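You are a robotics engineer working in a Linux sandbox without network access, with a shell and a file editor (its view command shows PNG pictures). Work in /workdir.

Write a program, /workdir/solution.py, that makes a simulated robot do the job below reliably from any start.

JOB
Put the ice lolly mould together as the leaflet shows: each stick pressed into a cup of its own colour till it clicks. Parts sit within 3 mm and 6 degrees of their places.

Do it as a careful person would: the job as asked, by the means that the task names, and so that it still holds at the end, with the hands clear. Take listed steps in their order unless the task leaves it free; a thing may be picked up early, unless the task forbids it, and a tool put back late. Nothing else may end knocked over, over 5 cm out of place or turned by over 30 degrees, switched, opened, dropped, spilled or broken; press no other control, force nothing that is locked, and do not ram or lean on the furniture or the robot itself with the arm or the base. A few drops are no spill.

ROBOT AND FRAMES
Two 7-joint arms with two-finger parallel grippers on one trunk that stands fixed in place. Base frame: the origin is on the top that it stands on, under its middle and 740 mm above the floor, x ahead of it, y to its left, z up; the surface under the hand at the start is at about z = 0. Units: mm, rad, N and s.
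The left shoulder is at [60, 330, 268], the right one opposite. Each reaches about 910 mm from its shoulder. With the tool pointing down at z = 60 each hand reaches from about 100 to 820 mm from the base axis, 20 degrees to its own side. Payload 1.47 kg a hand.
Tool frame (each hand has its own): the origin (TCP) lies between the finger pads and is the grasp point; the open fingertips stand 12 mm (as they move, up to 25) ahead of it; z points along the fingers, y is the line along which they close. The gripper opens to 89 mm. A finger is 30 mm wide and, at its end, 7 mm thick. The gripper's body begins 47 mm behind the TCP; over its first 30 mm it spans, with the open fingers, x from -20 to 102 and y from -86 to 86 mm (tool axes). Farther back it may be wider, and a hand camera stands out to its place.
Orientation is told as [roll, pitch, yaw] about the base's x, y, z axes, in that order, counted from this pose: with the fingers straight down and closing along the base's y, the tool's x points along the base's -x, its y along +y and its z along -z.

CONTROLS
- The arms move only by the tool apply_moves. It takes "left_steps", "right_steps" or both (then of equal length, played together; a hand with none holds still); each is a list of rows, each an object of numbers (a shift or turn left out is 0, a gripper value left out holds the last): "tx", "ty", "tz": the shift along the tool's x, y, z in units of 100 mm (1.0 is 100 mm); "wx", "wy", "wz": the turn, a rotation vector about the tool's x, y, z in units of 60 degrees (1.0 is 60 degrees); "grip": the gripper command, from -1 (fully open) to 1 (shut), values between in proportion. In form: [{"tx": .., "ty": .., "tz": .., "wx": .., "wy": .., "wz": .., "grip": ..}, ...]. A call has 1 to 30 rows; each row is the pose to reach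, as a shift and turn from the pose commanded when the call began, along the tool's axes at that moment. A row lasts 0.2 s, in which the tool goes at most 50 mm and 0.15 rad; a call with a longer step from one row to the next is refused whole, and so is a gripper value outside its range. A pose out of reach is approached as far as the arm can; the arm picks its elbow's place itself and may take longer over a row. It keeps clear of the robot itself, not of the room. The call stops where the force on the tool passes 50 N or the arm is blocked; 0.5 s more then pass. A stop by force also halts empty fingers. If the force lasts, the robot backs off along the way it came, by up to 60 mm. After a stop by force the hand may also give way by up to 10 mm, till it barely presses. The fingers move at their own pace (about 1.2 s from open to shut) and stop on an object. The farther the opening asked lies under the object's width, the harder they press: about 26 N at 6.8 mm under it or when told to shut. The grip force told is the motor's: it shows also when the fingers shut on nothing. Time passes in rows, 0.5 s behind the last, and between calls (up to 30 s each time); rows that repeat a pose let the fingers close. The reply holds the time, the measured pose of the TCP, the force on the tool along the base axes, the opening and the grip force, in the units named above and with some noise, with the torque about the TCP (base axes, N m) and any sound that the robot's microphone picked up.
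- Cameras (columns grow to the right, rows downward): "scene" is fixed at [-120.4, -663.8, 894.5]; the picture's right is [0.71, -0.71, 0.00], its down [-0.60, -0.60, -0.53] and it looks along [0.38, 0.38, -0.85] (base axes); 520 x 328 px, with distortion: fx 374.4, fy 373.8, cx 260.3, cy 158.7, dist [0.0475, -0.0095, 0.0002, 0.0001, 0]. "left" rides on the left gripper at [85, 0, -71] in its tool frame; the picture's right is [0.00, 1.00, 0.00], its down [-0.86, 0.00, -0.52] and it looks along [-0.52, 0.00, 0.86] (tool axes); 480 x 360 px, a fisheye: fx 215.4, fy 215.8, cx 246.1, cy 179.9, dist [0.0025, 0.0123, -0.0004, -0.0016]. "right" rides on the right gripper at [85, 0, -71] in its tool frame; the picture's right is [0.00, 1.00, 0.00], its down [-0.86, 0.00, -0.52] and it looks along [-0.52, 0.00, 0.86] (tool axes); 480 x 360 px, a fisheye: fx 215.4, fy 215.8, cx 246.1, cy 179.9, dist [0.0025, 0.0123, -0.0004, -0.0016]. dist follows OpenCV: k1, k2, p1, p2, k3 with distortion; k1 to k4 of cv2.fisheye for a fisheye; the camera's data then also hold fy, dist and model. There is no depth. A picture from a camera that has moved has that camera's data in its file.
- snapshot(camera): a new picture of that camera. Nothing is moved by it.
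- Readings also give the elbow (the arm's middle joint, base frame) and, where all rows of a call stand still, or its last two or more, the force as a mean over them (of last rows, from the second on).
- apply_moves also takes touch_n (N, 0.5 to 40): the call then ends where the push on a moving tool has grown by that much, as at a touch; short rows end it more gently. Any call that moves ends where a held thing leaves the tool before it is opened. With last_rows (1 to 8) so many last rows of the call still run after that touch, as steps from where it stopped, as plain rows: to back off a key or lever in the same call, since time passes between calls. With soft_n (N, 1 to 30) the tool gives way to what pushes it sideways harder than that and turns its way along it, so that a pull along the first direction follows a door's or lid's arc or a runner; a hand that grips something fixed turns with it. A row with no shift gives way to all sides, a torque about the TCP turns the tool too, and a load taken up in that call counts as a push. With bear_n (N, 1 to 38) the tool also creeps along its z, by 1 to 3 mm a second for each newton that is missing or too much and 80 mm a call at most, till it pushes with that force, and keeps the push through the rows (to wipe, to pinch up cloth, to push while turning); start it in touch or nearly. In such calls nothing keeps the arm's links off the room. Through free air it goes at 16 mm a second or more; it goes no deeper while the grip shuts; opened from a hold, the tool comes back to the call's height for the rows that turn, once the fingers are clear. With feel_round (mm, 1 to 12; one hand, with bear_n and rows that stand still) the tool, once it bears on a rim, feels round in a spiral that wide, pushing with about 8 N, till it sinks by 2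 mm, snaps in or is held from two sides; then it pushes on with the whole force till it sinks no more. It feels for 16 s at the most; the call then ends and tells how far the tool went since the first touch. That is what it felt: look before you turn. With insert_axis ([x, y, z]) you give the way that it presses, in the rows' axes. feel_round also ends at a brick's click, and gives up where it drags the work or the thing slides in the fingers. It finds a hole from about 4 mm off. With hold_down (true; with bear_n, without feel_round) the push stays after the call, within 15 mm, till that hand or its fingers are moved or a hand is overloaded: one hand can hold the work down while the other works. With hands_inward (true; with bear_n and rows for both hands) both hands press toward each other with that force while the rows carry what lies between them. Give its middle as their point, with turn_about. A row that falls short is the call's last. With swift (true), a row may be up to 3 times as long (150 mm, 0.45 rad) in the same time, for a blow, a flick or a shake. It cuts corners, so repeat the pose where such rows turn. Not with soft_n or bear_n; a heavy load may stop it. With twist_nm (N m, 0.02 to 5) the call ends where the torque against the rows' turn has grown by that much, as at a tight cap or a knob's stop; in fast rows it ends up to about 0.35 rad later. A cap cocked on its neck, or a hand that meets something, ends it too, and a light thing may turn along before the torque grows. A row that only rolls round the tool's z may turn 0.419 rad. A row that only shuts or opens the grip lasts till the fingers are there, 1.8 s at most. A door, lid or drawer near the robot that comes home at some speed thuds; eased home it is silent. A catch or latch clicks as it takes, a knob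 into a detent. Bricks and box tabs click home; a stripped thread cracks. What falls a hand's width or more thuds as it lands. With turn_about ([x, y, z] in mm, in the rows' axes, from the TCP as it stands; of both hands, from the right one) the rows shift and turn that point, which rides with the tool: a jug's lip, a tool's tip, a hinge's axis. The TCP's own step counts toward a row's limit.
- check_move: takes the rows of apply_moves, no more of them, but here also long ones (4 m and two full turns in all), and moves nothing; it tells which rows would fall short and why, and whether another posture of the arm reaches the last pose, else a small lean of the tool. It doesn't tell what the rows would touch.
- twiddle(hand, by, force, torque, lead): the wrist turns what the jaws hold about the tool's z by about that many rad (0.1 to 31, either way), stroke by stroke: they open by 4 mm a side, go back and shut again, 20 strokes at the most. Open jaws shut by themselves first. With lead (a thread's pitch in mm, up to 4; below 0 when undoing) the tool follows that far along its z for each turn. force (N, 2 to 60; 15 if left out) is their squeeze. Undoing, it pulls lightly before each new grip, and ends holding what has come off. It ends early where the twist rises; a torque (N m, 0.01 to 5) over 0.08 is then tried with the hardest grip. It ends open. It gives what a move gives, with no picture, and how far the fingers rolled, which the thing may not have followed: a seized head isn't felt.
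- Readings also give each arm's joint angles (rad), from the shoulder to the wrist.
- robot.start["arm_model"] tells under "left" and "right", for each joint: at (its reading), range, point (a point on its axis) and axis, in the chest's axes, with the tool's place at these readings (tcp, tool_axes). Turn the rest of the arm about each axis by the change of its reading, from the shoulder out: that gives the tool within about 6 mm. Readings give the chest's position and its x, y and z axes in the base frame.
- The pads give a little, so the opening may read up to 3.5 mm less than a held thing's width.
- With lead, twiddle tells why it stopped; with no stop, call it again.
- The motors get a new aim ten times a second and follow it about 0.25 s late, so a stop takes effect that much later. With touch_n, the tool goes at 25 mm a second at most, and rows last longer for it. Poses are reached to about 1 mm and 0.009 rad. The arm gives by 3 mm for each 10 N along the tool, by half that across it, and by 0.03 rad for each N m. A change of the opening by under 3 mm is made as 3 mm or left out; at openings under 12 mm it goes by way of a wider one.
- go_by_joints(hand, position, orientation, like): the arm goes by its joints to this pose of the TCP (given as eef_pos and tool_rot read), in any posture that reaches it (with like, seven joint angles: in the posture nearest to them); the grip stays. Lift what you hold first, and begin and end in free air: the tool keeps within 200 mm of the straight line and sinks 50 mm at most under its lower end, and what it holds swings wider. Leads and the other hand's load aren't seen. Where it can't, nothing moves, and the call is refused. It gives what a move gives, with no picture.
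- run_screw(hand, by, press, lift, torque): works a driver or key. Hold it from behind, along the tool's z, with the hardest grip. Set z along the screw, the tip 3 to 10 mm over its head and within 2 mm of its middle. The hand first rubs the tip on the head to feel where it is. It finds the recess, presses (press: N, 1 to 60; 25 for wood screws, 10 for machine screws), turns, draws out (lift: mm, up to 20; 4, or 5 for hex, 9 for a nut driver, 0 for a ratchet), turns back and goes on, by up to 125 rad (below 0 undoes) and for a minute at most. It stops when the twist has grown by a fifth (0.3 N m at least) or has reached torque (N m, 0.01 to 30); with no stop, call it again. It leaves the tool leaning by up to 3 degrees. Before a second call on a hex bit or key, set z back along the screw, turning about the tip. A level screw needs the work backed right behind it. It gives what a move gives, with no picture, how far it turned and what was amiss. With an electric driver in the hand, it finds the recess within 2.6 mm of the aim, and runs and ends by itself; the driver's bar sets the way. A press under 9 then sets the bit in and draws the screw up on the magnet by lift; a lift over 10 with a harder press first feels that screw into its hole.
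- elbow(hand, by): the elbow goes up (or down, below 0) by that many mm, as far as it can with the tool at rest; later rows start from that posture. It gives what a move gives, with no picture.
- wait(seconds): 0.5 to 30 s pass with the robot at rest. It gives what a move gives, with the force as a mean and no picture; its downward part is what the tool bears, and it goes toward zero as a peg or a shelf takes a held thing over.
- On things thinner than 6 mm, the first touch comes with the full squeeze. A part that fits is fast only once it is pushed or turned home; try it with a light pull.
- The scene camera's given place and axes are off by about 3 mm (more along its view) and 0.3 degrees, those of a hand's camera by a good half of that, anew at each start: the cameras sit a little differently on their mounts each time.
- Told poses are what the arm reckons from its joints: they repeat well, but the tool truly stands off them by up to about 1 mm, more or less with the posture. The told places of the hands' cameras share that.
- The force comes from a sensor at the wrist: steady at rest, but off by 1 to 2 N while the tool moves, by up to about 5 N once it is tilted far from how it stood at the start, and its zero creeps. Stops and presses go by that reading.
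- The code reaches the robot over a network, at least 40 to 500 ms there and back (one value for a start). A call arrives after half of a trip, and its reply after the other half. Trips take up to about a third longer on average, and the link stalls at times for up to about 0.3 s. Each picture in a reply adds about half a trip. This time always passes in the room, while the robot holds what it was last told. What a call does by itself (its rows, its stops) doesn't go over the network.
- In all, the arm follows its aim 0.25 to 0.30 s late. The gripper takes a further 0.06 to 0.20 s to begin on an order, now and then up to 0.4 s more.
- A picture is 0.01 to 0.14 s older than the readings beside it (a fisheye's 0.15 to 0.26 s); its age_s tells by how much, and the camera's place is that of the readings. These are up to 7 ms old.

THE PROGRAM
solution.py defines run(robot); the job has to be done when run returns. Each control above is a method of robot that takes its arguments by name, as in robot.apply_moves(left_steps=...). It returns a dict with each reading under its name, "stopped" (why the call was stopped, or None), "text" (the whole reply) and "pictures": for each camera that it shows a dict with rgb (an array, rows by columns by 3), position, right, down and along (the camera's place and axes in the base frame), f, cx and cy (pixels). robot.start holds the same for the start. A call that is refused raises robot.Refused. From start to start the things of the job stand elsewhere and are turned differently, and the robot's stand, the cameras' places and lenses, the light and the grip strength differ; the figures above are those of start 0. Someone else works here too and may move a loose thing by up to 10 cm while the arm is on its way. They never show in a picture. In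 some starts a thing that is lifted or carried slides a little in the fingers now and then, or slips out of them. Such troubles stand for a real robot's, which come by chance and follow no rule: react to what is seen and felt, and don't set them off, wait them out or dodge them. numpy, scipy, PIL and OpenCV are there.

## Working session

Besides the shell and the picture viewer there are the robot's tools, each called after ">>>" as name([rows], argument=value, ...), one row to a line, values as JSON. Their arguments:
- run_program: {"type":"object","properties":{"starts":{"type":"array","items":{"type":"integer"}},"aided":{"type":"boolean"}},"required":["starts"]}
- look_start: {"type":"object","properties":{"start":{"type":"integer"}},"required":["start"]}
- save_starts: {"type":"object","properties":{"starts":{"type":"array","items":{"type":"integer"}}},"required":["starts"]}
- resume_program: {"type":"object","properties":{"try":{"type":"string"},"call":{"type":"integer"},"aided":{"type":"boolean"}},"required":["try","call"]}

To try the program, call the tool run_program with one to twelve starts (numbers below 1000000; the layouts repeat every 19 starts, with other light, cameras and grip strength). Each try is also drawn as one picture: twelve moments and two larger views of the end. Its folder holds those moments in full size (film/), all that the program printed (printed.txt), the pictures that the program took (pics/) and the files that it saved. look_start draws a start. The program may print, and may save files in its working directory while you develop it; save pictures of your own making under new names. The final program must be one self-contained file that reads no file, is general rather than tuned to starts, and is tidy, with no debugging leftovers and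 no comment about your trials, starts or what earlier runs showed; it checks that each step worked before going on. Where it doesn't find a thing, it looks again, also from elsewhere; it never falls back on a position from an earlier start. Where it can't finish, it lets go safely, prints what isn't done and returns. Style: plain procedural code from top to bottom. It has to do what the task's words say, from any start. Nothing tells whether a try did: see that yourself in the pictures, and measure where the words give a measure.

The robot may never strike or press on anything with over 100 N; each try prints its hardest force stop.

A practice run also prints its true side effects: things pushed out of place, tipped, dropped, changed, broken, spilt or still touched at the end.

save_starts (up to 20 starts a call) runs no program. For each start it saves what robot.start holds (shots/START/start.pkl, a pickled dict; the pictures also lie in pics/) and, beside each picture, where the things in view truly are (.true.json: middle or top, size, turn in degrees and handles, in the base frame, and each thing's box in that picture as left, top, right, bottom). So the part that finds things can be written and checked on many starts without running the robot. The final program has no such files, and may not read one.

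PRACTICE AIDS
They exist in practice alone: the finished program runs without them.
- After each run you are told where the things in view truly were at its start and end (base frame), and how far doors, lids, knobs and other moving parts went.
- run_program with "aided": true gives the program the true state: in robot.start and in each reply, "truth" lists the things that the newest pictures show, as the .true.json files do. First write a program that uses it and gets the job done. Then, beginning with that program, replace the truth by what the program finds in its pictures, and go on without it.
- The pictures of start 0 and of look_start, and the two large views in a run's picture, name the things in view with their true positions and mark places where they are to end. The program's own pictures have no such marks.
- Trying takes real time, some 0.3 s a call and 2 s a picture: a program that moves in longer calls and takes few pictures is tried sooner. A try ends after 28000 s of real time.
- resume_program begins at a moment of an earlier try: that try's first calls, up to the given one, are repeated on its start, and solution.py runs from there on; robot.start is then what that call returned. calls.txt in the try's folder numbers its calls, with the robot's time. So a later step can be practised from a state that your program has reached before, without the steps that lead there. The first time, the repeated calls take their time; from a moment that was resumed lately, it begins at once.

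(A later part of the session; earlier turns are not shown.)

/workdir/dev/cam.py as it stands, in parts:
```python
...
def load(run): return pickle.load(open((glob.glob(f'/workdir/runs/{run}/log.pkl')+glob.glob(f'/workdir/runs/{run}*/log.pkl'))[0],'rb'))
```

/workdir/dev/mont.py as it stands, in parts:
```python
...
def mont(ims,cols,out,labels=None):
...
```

View /workdir/v/m.png

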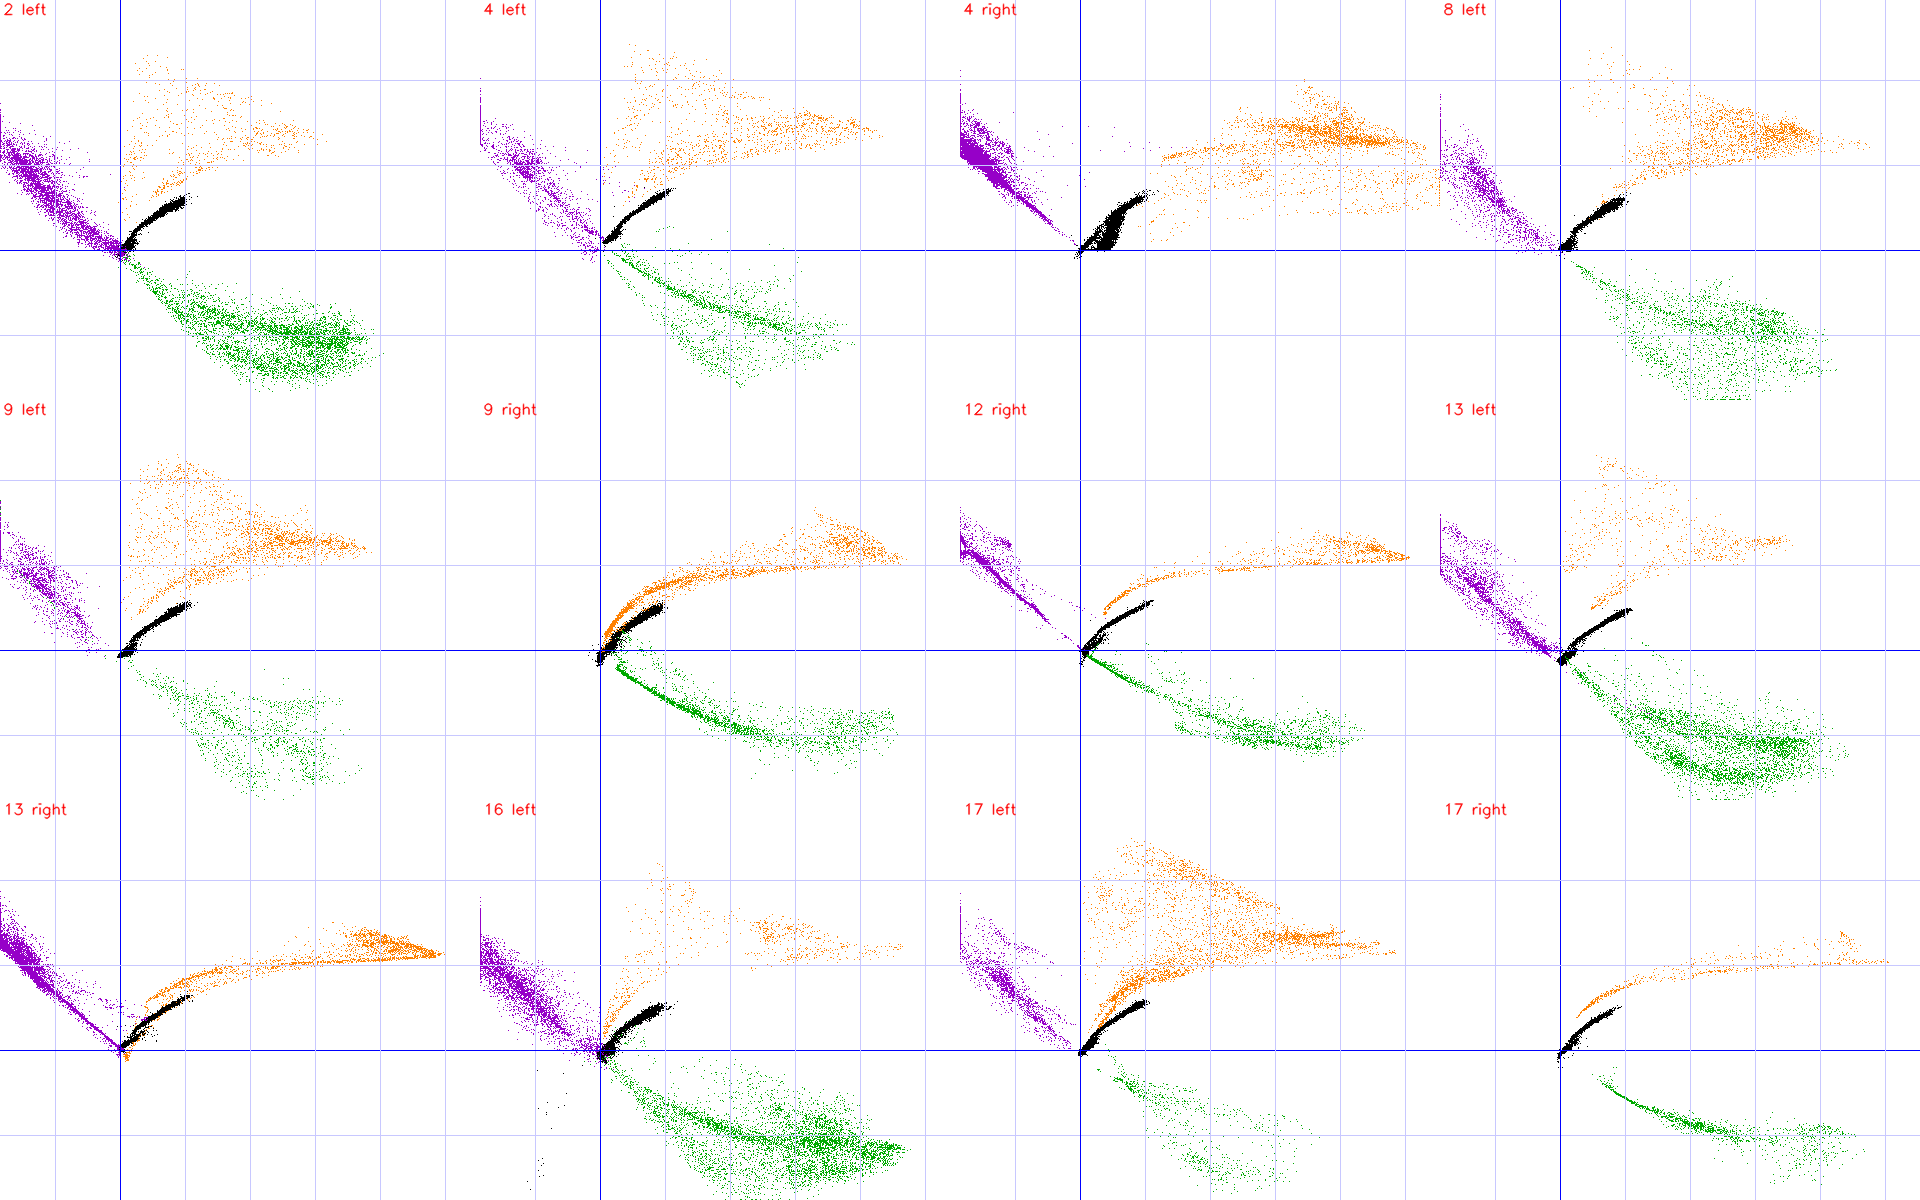

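```bash
cd /workdir; ls; ls dev; cat dev/base.py dev/kin.py dev/bik.py dev/cam.py dev/mont.py dev/e4.py
```

```text
dev
pics
runs
shots
solution.py
start0
truths.py
v
base.py
bik.py
cam.py
colstat.py
e1.py
e2.py
e3.py
e4.py
kin.py
mont.py
t_ik.py
import pickle, json
import numpy as np
from scipy.spatial.transform import Rotation as Rot
DOWN = np.diag([-1.0, 1.0, -1.0])
def rz(a): return Rot.from_rotvec([0,0,a]).as_matrix()
def ry(a): return Rot.from_rotvec([0,a,0]).as_matrix()
def rx(a): return Rot.from_rotvec([a,0,0]).as_matrix()
S={}
LOG=[]
def keep(r):
    S['r']=r
    return r
def pose(h):
    r=S['r']
    return np.array(r[h+'_eef_pos'],float), Rot.from_euler('xyz',r[h+'_tool_rot']).as_matrix()@DOWN
def rows_to(h,p,R,grip=None,step=45,n=None):
    p0,R0=pose(h)
    d=R0.T@(np.array(p,float)-p0); w=Rot.from_matrix(R0.T@R).as_rotvec()
    if n is None: n=max(1,int(np.ceil(max(np.linalg.norm(d)/step,np.linalg.norm(w)/0.14))))
    rows=[]
    for i in range(1,n+1):
        a=d*i/n/100; b=w*i/n/(np.pi/3)
        r=dict(tx=a[0],ty=a[1],tz=a[2],wx=b[0],wy=b[1],wz=b[2])
        if grip is not None: r['grip']=grip
        rows.append({k:float(v) for k,v in r.items()})
    return rows
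def move(robot,h,p,R=None,grip=None,step=45,**kw):
    if R is None: R=pose(h)[1]
    rows=rows_to(h,p,R,grip,step)
    r=keep(robot.apply_moves(**{h+'_steps':rows},**kw))
    pp,RR=pose(h)
    print(h,'->',np.round(p,1),'at',pp,'rot err %.3f'%Rot.from_matrix(RR.T@R).magnitude(),'stop',r['stopped'],'F',r[h+'_ft_force'],'gap',r[h+'_finger_gap'],'t',r['time'],'pics',list(r.get('pictures',{})), 'q',r[h+'_joint angles'])
    return r
def grip(robot,h,g):
    r=keep(robot.apply_moves(**{h+'_steps':[dict(grip=g)]}))
    print(h,'grip',g,'gap',r[h+'_finger_gap'],r[h+'_gripper_force'],r['stopped'],r['time'])
    return r
def snap(robot,c,tag=''):
    r=robot.snapshot(camera=c)
    LOG.append(dict(tag=tag,cam=c,pic=r['pictures'][c],truth=r.get('truth'),state={k:v for k,v in S['r'].items() if k not in('pictures','text','truth')}))
    pickle.dump(LOG,open('log.pkl','wb'))
    return r
def skew(a): return np.array([[0,-a[2],a[1]],[a[2],0,-a[0]],[-a[1],a[0],0.0]])
def fk(h,q):
    m=S['model'][h]; R=np.eye(3); t=np.zeros(3); pts=[]; axes=[]
    for i in range(7):
        a=np.array(m['axis'][i]); a=a/np.linalg.norm(a); p=np.array(m['point'][i])
        pts.append(R@p+t); axes.append(R@a)
        K=skew(a); d=q[i]-m['at'][i]; Q=np.eye(3)+np.sin(d)*K+(1-np.cos(d))*K@K
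        t=t+R@(p-Q@p); R=R@Q
    return R@m['tcp']+t+S['chest'],R@np.array(m['tool_axes']).T,np.array(pts)+S['chest'],np.array(axes)
def ik(h,p,R,q):
    rng=np.array(S['model'][h]['range']); q=np.array(q,float)
    for it in range(80):
        pp,RR,pts,ax=fk(h,q)
        e=np.r_[(p-pp)/300,Rot.from_matrix(R@RR.T).as_rotvec()]
        if np.abs(e).max()<1e-3: return q
        J=np.vstack([np.cross(ax,pp-pts).T/300,ax.T])
        d=J.T@np.linalg.solve(J@J.T+0.003*np.eye(6),e)
        q=np.clip(q+d*min(1,0.5/np.abs(d).max()),rng[:,0]+.05,rng[:,1]-.05)
def setup(robot):
    keep(robot.start); S['model']=robot.start['arm_model']; S['chest']=np.array(robot.start['chest position'])
def rpy(R): return [float(v) for v in Rot.from_matrix(R@DOWN).as_euler('xyz')]
def g(gap): return 1-2*gap/88.9
def joints(robot,h,p,R,like=None):
    t=S['r']['time']
    try:
        kw={} if like is None else dict(like=[float(v) for v in like])
        r=keep(robot.go_by_joints(hand=h,position=[float(v) for v in p],orientation=rpy(R),**kw))
    except robot.Refused as e:
        print('refused',e); return
    print(h,'joints',np.round(p),'at',r[h+'_eef_pos'],'like',None if like is None else np.round(like,2),'q',r[h+'_joint angles'],'dt %.1f'%(r['time']-t),r['stopped'], 'fk err',np.round(fk(h,r[h+'_joint angles'])[0]-r[h+'_eef_pos'],1))
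    return r
def bfk(h,Q):
    m=S['model'][h]; n=len(Q); R=np.tile(np.eye(3),(n,1,1)); t=np.tile(S['chest'],(n,1)); pts=[]; axes=[]
    for i in range(7):
        a=np.array(m['axis'][i]); a=a/np.linalg.norm(a); p=np.array(m['point'][i])
        pts.append(R@p+t); axes.append(R@a)
        K=skew(a); d=(Q[:,i]-m['at'][i])[:,None,None]
        R=R@(np.eye(3)+np.sin(d)*K+(1-np.cos(d))*(K@K))
        t=pts[-1]-R@p
    return R@m['tcp']+t,R@np.array(m['tool_axes']).T,np.stack(pts,1),np.stack(axes,1)
def bik(h,P,R,Q,its=70):
    lo,hi=np.array(S['model'][h]['range']).T; Q=np.array(Q,float)
    for it in range(its):
        pp,RR,pts,ax=bfk(h,Q)
        e=np.c_[(P-pp)/300,Rot.from_matrix(R@RR.transpose(0,2,1)).as_rotvec()]
        J=np.concatenate([np.cross(ax,pp[:,None]-pts)/300,ax],2).transpose(0,2,1)
        push=0.25*(np.exp((lo-Q)/0.2)-np.exp((Q-hi)/0.2))*(it<its-8)
        rest=e-(J@push[...,None])[...,0]
        d=push+(J.transpose(0,2,1)@np.linalg.solve(J@J.transpose(0,2,1)+0.001*np.eye(6),rest[...,None]))[...,0]
        Q=np.clip(Q+d*np.minimum(1,0.5/np.abs(d).max(1,keepdims=True).clip(1e-9)),lo+.01,hi-.01)
    return Q,np.abs(e).max(1)<3e-3
import numpy as np, cv2, pickle, glob
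from scipy.spatial.transform import Rotation as Rot
def rz(a): return Rot.from_rotvec([0,0,a]).as_matrix()
def ry(a): return Rot.from_rotvec([0,a,0]).as_matrix()
def rx(a): return Rot.from_rotvec([a,0,0]).as_matrix()
def project(pic,P):
    P=np.asarray(P,float)
    Rm=np.array([pic['right'],pic['down'],pic['along']])
    c=(P-pic['position'])@Rm.T
    x,y,z=c[...,0],c[...,1],c[...,2]
    k=pic['dist']
    if pic['model']=='fisheye':
        r=np.hypot(x,y)+1e-9; t=np.arctan2(r,z); t2=t*t
        s=t*(1+t2*(k[0]+t2*(k[1]+t2*(k[2]+t2*k[3]))))/r
        u,v=x*s,y*s
    else:
        a,b=x/z,y/z; r2=a*a+b*b; g=1+r2*(k[0]+r2*(k[1]+r2*k[4]))
        u=a*g+2*k[2]*a*b+k[3]*(r2+2*a*a); v=b*g+k[2]*(r2+2*b*b)+2*k[3]*a*b
    return np.stack([u*pic['f']+pic['cx'],v*pic['fy']+pic['cy']],-1)
def rect(pic,o,ex,ey,w,h,s=4,grid=10):
    xs=(np.arange(int(w*s))+.5)/s-w/2; ys=h/2-(np.arange(int(h*s))+.5)/s
    X,Y=np.meshgrid(xs,ys)
    P=np.array(o,float)+X[...,None]*np.array(ex)+Y[...,None]*np.array(ey)
    uv=project(pic,P).astype(np.float32)
    im=cv2.remap(pic['rgb'],uv[...,0],uv[...,1],cv2.INTER_CUBIC)
    if grid:
        ov=im.copy()
        for g in np.arange(-300,301,grid):
            c=(255,0,0) if g==0 else (0,255,255)
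            cv2.line(ov,(int((g+w/2)*s),0),(int((g+w/2)*s),im.shape[0]),c,1)
            cv2.line(ov,(0,int((h/2-g)*s)),(im.shape[1],int((h/2-g)*s)),c,1)
        im=cv2.addWeighted(im,.7,ov,.3,0)
    return im
def load(run): return pickle.load(open((glob.glob(f'/workdir/runs/{run}/log.pkl')+glob.glob(f'/workdir/runs/{run}*/log.pkl'))[0],'rb'))
import sys,pickle,numpy as np,cv2
def mont(ims,cols,out,labels=None):
    h=max(i.shape[0] for i in ims); w=max(i.shape[1] for i in ims)
    rows=(len(ims)+cols-1)//cols
    W=np.zeros((rows*h,cols*w,3),np.uint8)
    for k,i in enumerate(ims):
        i=np.ascontiguousarray(i)
        if labels is not None: cv2.putText(i,str(labels[k]),(3,14),cv2.FONT_HERSHEY_SIMPLEX,0.5,(255,0,0),1,cv2.LINE_AA)
        W[(k//cols)*h:(k//cols)*h+i.shape[0],(k%cols)*w:(k%cols)*w+i.shape[1]]=i
    cv2.imwrite(out,W[...,::-1])
def go(robot,h,p,R):
    p=np.array(p,float)
    rows=rows_to(h,p,R)
    if len(rows)<=30 and 'every row is in reach' in robot.check_move(**{h+'_steps':rows}):
        keep(robot.apply_moves(**{h+'_steps':rows})); return True
    p0,R0=pose(h)
    if p0[2]<200: keep(robot.apply_moves(**{h+'_steps':rows_to(h,np.r_[p0[:2],220],R0)}))
    try: keep(robot.go_by_joints(hand=h,position=[float(p[0]),float(p[1]),float(max(p[2],220))],orientation=rpy(R)))
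    except robot.Refused as e: print('refused',h,p); return False
    keep(robot.apply_moves(**{h+'_steps':rows_to(h,p,R)})); return True
def run(robot):
    setup(robot)
    T={}
    def see(h,tag):
        r=snap(robot,h,tag)
        for t in r['truth']:
            if 'centre' in t: T[(t['name'],tuple(t['centre']))]=t
    go(robot,'right',[250,-620,300],DOWN)
    for p in [(270,130,260),(230,-10,260),(310,-150,260)]:
        if go(robot,'left',p,DOWN): see('left','survey')
    rack=[t for t in T.values() if 'rack' in t['name']][0]['centre']
    def view(h,c,yaw,z,back,tag):
        R=rz(yaw)@DOWN
        if go(robot,h,np.r_[c[:2],z]-R[:,0]*back,R): see(h,tag)
    for yaw in (1.3,0,-1.3): view('left',rack,yaw,180,50,'rack')
    for t in list(T.values()):
        if t['name'].endswith('cup') and t['tilt']>30:
            view('left',t['centre'],-0.8,140,0,'cup'); view('left',t['centre'],0.6,140,20,'cup')
    go(robot,'left',[250,450,300],DOWN)
    for p in [(290,-300,260),(310,-450,260),(230,-580,260)]:
        if go(robot,'right',p,DOWN): see('right','survey')
    for yaw in (1.3,0): view('right',rack,yaw,180,50,'rack')
    for t in list(T.values()):
        if t['name'].endswith('stick') and t['tilt']>0:
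            view('right',t['centre'],1.5,140,0,'stick'); view('right',t['centre'],0.0,140,70,'stick')
```

View /workdir/start0/pics/000_scene.png

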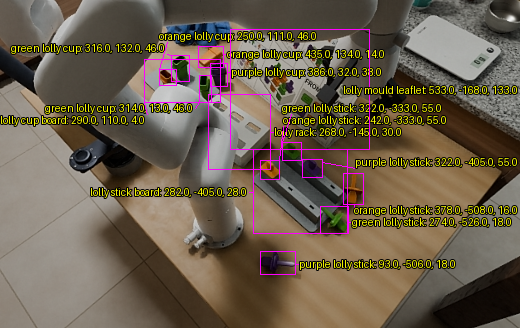

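```bash
cd /workdir/dev; cat > t1.py <<'E'
from cam import *
from mont import mont
L=load('007_start2')
print([(l['tag'],l['cam']) for l in L])
for t in L[1]['truth']: print(t)
mont([l['pic']['rgb'][::-1,::-1] for l in L[:12]],3,'../v/m.png',[f"{i} {l['tag']} {l['cam']}" for i,l in enumerate(L)])
E
python t1.py
```

```text
[('survey', 'left'), ('survey', 'left'), ('survey', 'left'), ('rack', 'left'), ('rack', 'left'), ('rack', 'left'), ('cup', 'left'), ('cup', 'left'), ('survey', 'right'), ('survey', 'right'), ('survey', 'right'), ('rack', 'right'), ('rack', 'right'), ('stick', 'right'), ('stick', 'right'), ('stick', 'right'), ('stick', 'right'), ('stick', 'right'), ('stick', 'right'), ('stick', 'right'), ('stick', 'right'), ('stick', 'right'), ('stick', 'right')]
{'name': 'lolly rack', 'centre': [292.0, -184.0, 30.0], 'size': [200.0, 124.0, 60.0], 'yaw': 9.0, 'tilt': 0, 'foot_top_z': [0.0, 60.0]}
{'name': 'purple lolly cup', 'centre': [218.0, -24.0, 46.0], 'size': [50.0, 32.0, 75.0], 'yaw': -10.0, 'tilt': 0, 'foot_top_z': [8.0, 83.0]}
{'name': 'orange lolly cup', 'centre': [401.0, 80.0, 14.0], 'size': [50.0, 32.0, 75.0], 'yaw': 99.0, 'tilt': 82, 'foot_top_z': [-7.0, 35.0]}
{'name': 'green lolly cup', 'centre': [256.0, 112.0, 46.0], 'size': [50.0, 32.0, 75.0], 'yaw': 28.0, 'tilt': 0, 'foot_top_z': [8.0, 83.0]}
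{'name': 'green lolly cup', 'centre': [337.0, -13.0, 46.0], 'size': [50.0, 32.0, 75.0], 'yaw': 77.0, 'tilt': 0, 'foot_top_z': [8.0, 83.0]}
{'name': 'orange lolly cup', 'centre': [242.0, 45.0, 46.0], 'size': [50.0, 32.0, 75.0], 'yaw': -90.0, 'tilt': 0, 'foot_top_z': [8.0, 83.0]}
{'name': 'purple lolly cup', 'centre': [351.0, 118.0, 46.0], 'size': [50.0, 32.0, 75.0], 'yaw': 73.0, 'tilt': 0, 'foot_top_z': [8.0, 83.0]}
{'name': 'purple lolly stick', 'centre': [341.0, -442.0, 54.0], 'size': [48.0, 30.0, 85.0], 'yaw': -179.0, 'tilt': 3, 'foot_top_z': [10.0, 98.0]}
{'name': 'orange lolly stick', 'centre': [185.0, -436.0, 18.0], 'size': [48.0, 30.0, 85.0], 'yaw': -93.0, 'tilt': 111, 'foot_top_z': [-11.0, 47.0]}
{'name': 'green lolly stick', 'centre': [177.0, -509.0, 18.0], 'size': [48.0, 30.0, 85.0], 'yaw': 164.0, 'tilt': 111, 'foot_top_z': [-11.0, 47.0]}
{'name': 'green lolly stick', 'centre': [374.0, -372.0, 22.0], 'size': [48.0, 30.0, 85.0], 'yaw': 3.0, 'tilt': 114, 'foot_top_z': [-14.0, 59.0]}
{'name': 'orange lolly stick', 'centre': [282.0, -542.0, 26.0], 'size': [48.0, 30.0, 85.0], 'yaw': 153.0, 'tilt': 111, 'foot_top_z': [-3.0, 55.0]}
{'name': 'purple lolly stick', 'centre': [242.0, -455.0, 55.0], 'size': [48.0, 30.0, 85.0], 'yaw': -90.0, 'tilt': 0, 'foot_top_z': [12.0, 97.0]}
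{'name': 'lolly cup board', 'centre': [282.0, 45.0, 4.0], 'size': [220.0, 150.0, 8.0], 'yaw': -90.0, 'tilt': 0, 'foot_top_z': [0.0, 8.0]}
{'name': 'lolly stick board', 'centre': [282.0, -455.0, 28.0], 'size': [220.0, 150.0, 56.0], 'yaw': -90.0, 'tilt': 0, 'foot_top_z': [0.0, 56.0]}
{'name': 'lolly mould leaflet', 'centre': [546.0, -163.0, 133.0], 'size': [420.0, 193.0, 265.0], 'yaw': -88.0, 'tilt': 0, 'foot_top_z': [0.0, 265.0]}
```

View /workdir/v/m.png

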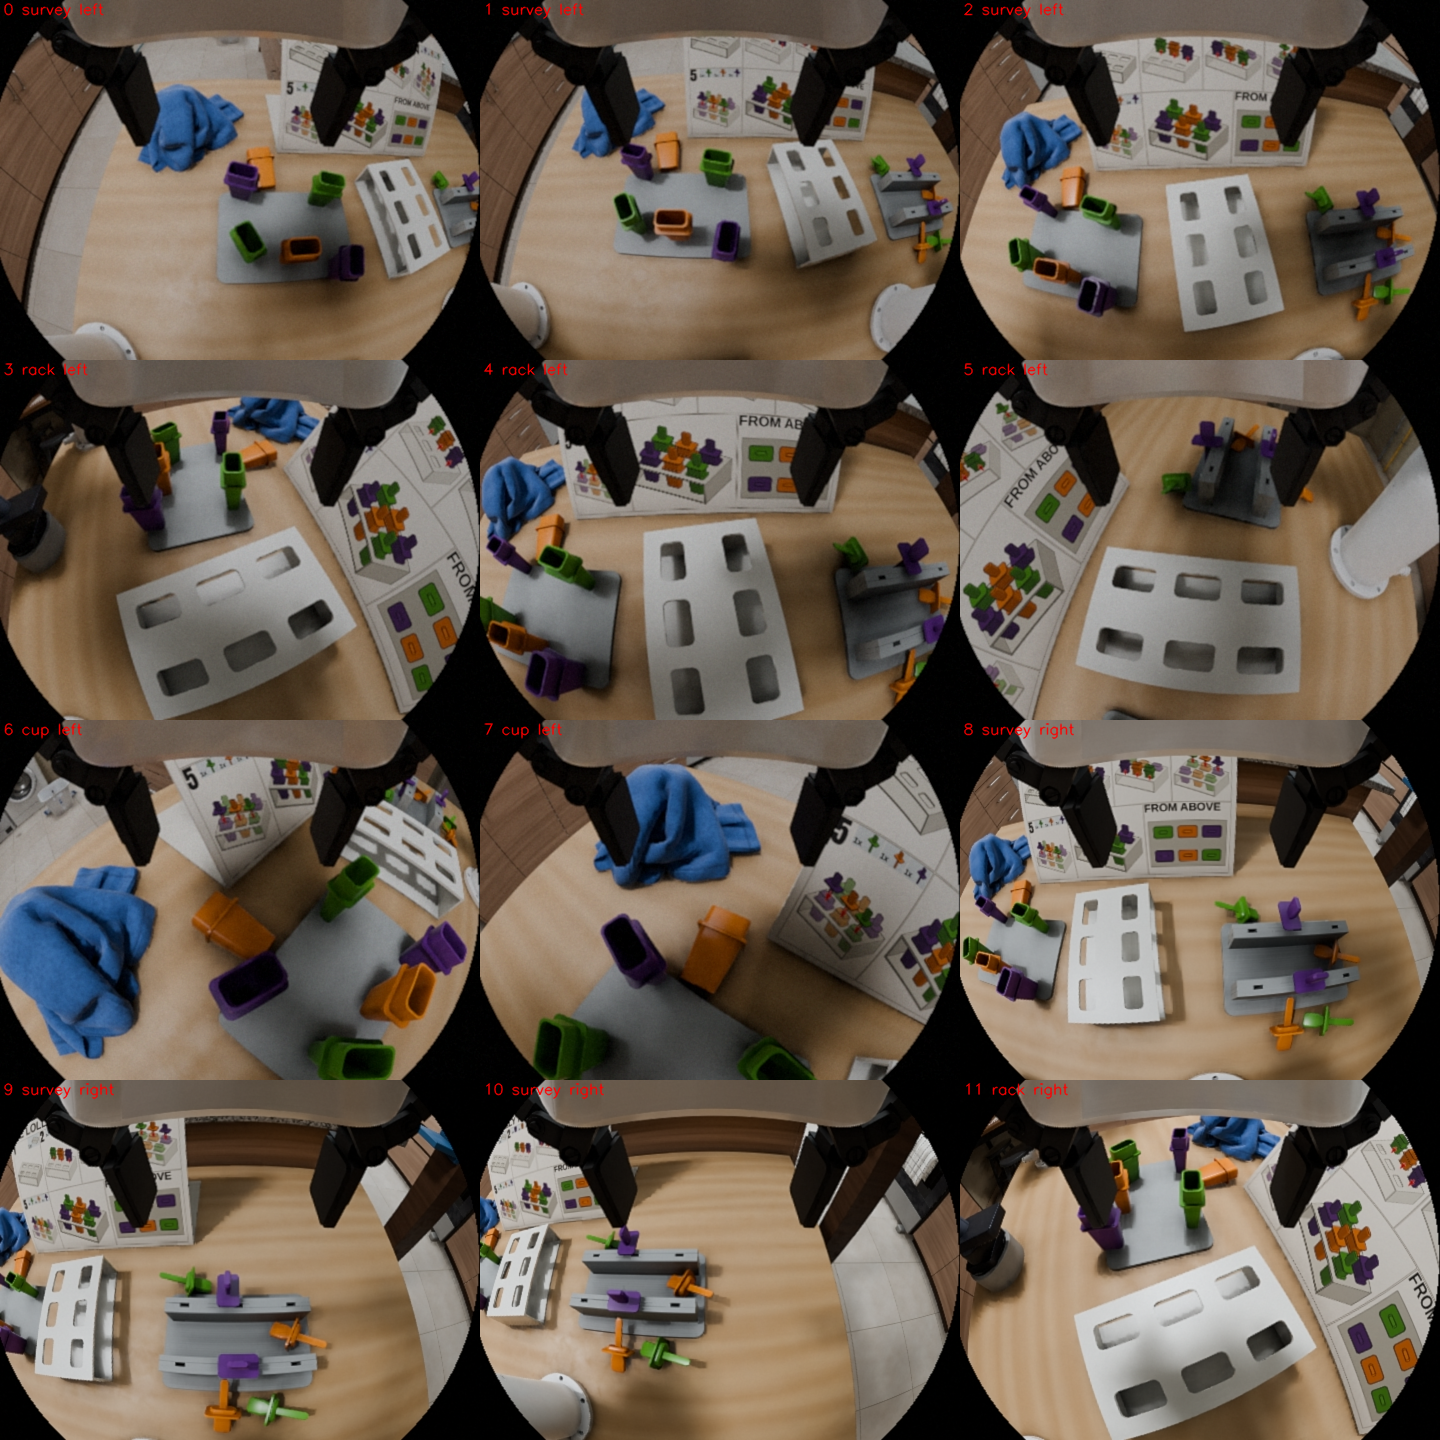

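```bash
cd /workdir/dev; cat > t2.py <<'E'
from cam import *
from mont import mont
def ramp(a,lo,hi): return np.clip((a-lo)/(hi-lo),0,1)
def maps(rgb):
    im=cv2.GaussianBlur(rgb.astype(np.float32),(0,0),0.6)
    L=np.log(im+10); u=L[...,0]-L[...,1]; v=L[...,1]-L[...,2]
    wood=(v>0.12)&(v<0.65)&(u>0)&(u<0.45)&(im[...,1]>60)
    s=u+0.5*v
    w=np.percentile(s[wood],85)
    green=ramp(np.minimum(0.35*v-u,0.25-2*u)*1,0.05,0.45)*ramp(v,-0.05,0.1)
    purple=ramp(np.minimum(u-v,4*u),0.1,0.5)*ramp(-v,-0.05,0.1)
    orange=ramp(s,w+0.12,w+0.45)*ramp(u,0.0,0.1)*ramp(v,-0.1,0.05)
    return np.stack([orange,green,purple],-1),w
ims=[];lab=[]
for s,i in [(2,1),(4,-2),(4,9),(5,1),(8,-2),(9,-1),(12,7),(13,-1)]:
    L=load(f'007_start{s}'); p=L[i]['pic']; m,w=maps(p['rgb'])
    ims+=[p['rgb'][::-1,::-1],(m*255).astype(np.uint8)[::-1,::-1]]; lab+=[s,round(float(w),2)]
mont(ims,4,'../v/m.png',lab)
E
python t2.py
```

```text
(no output)
```

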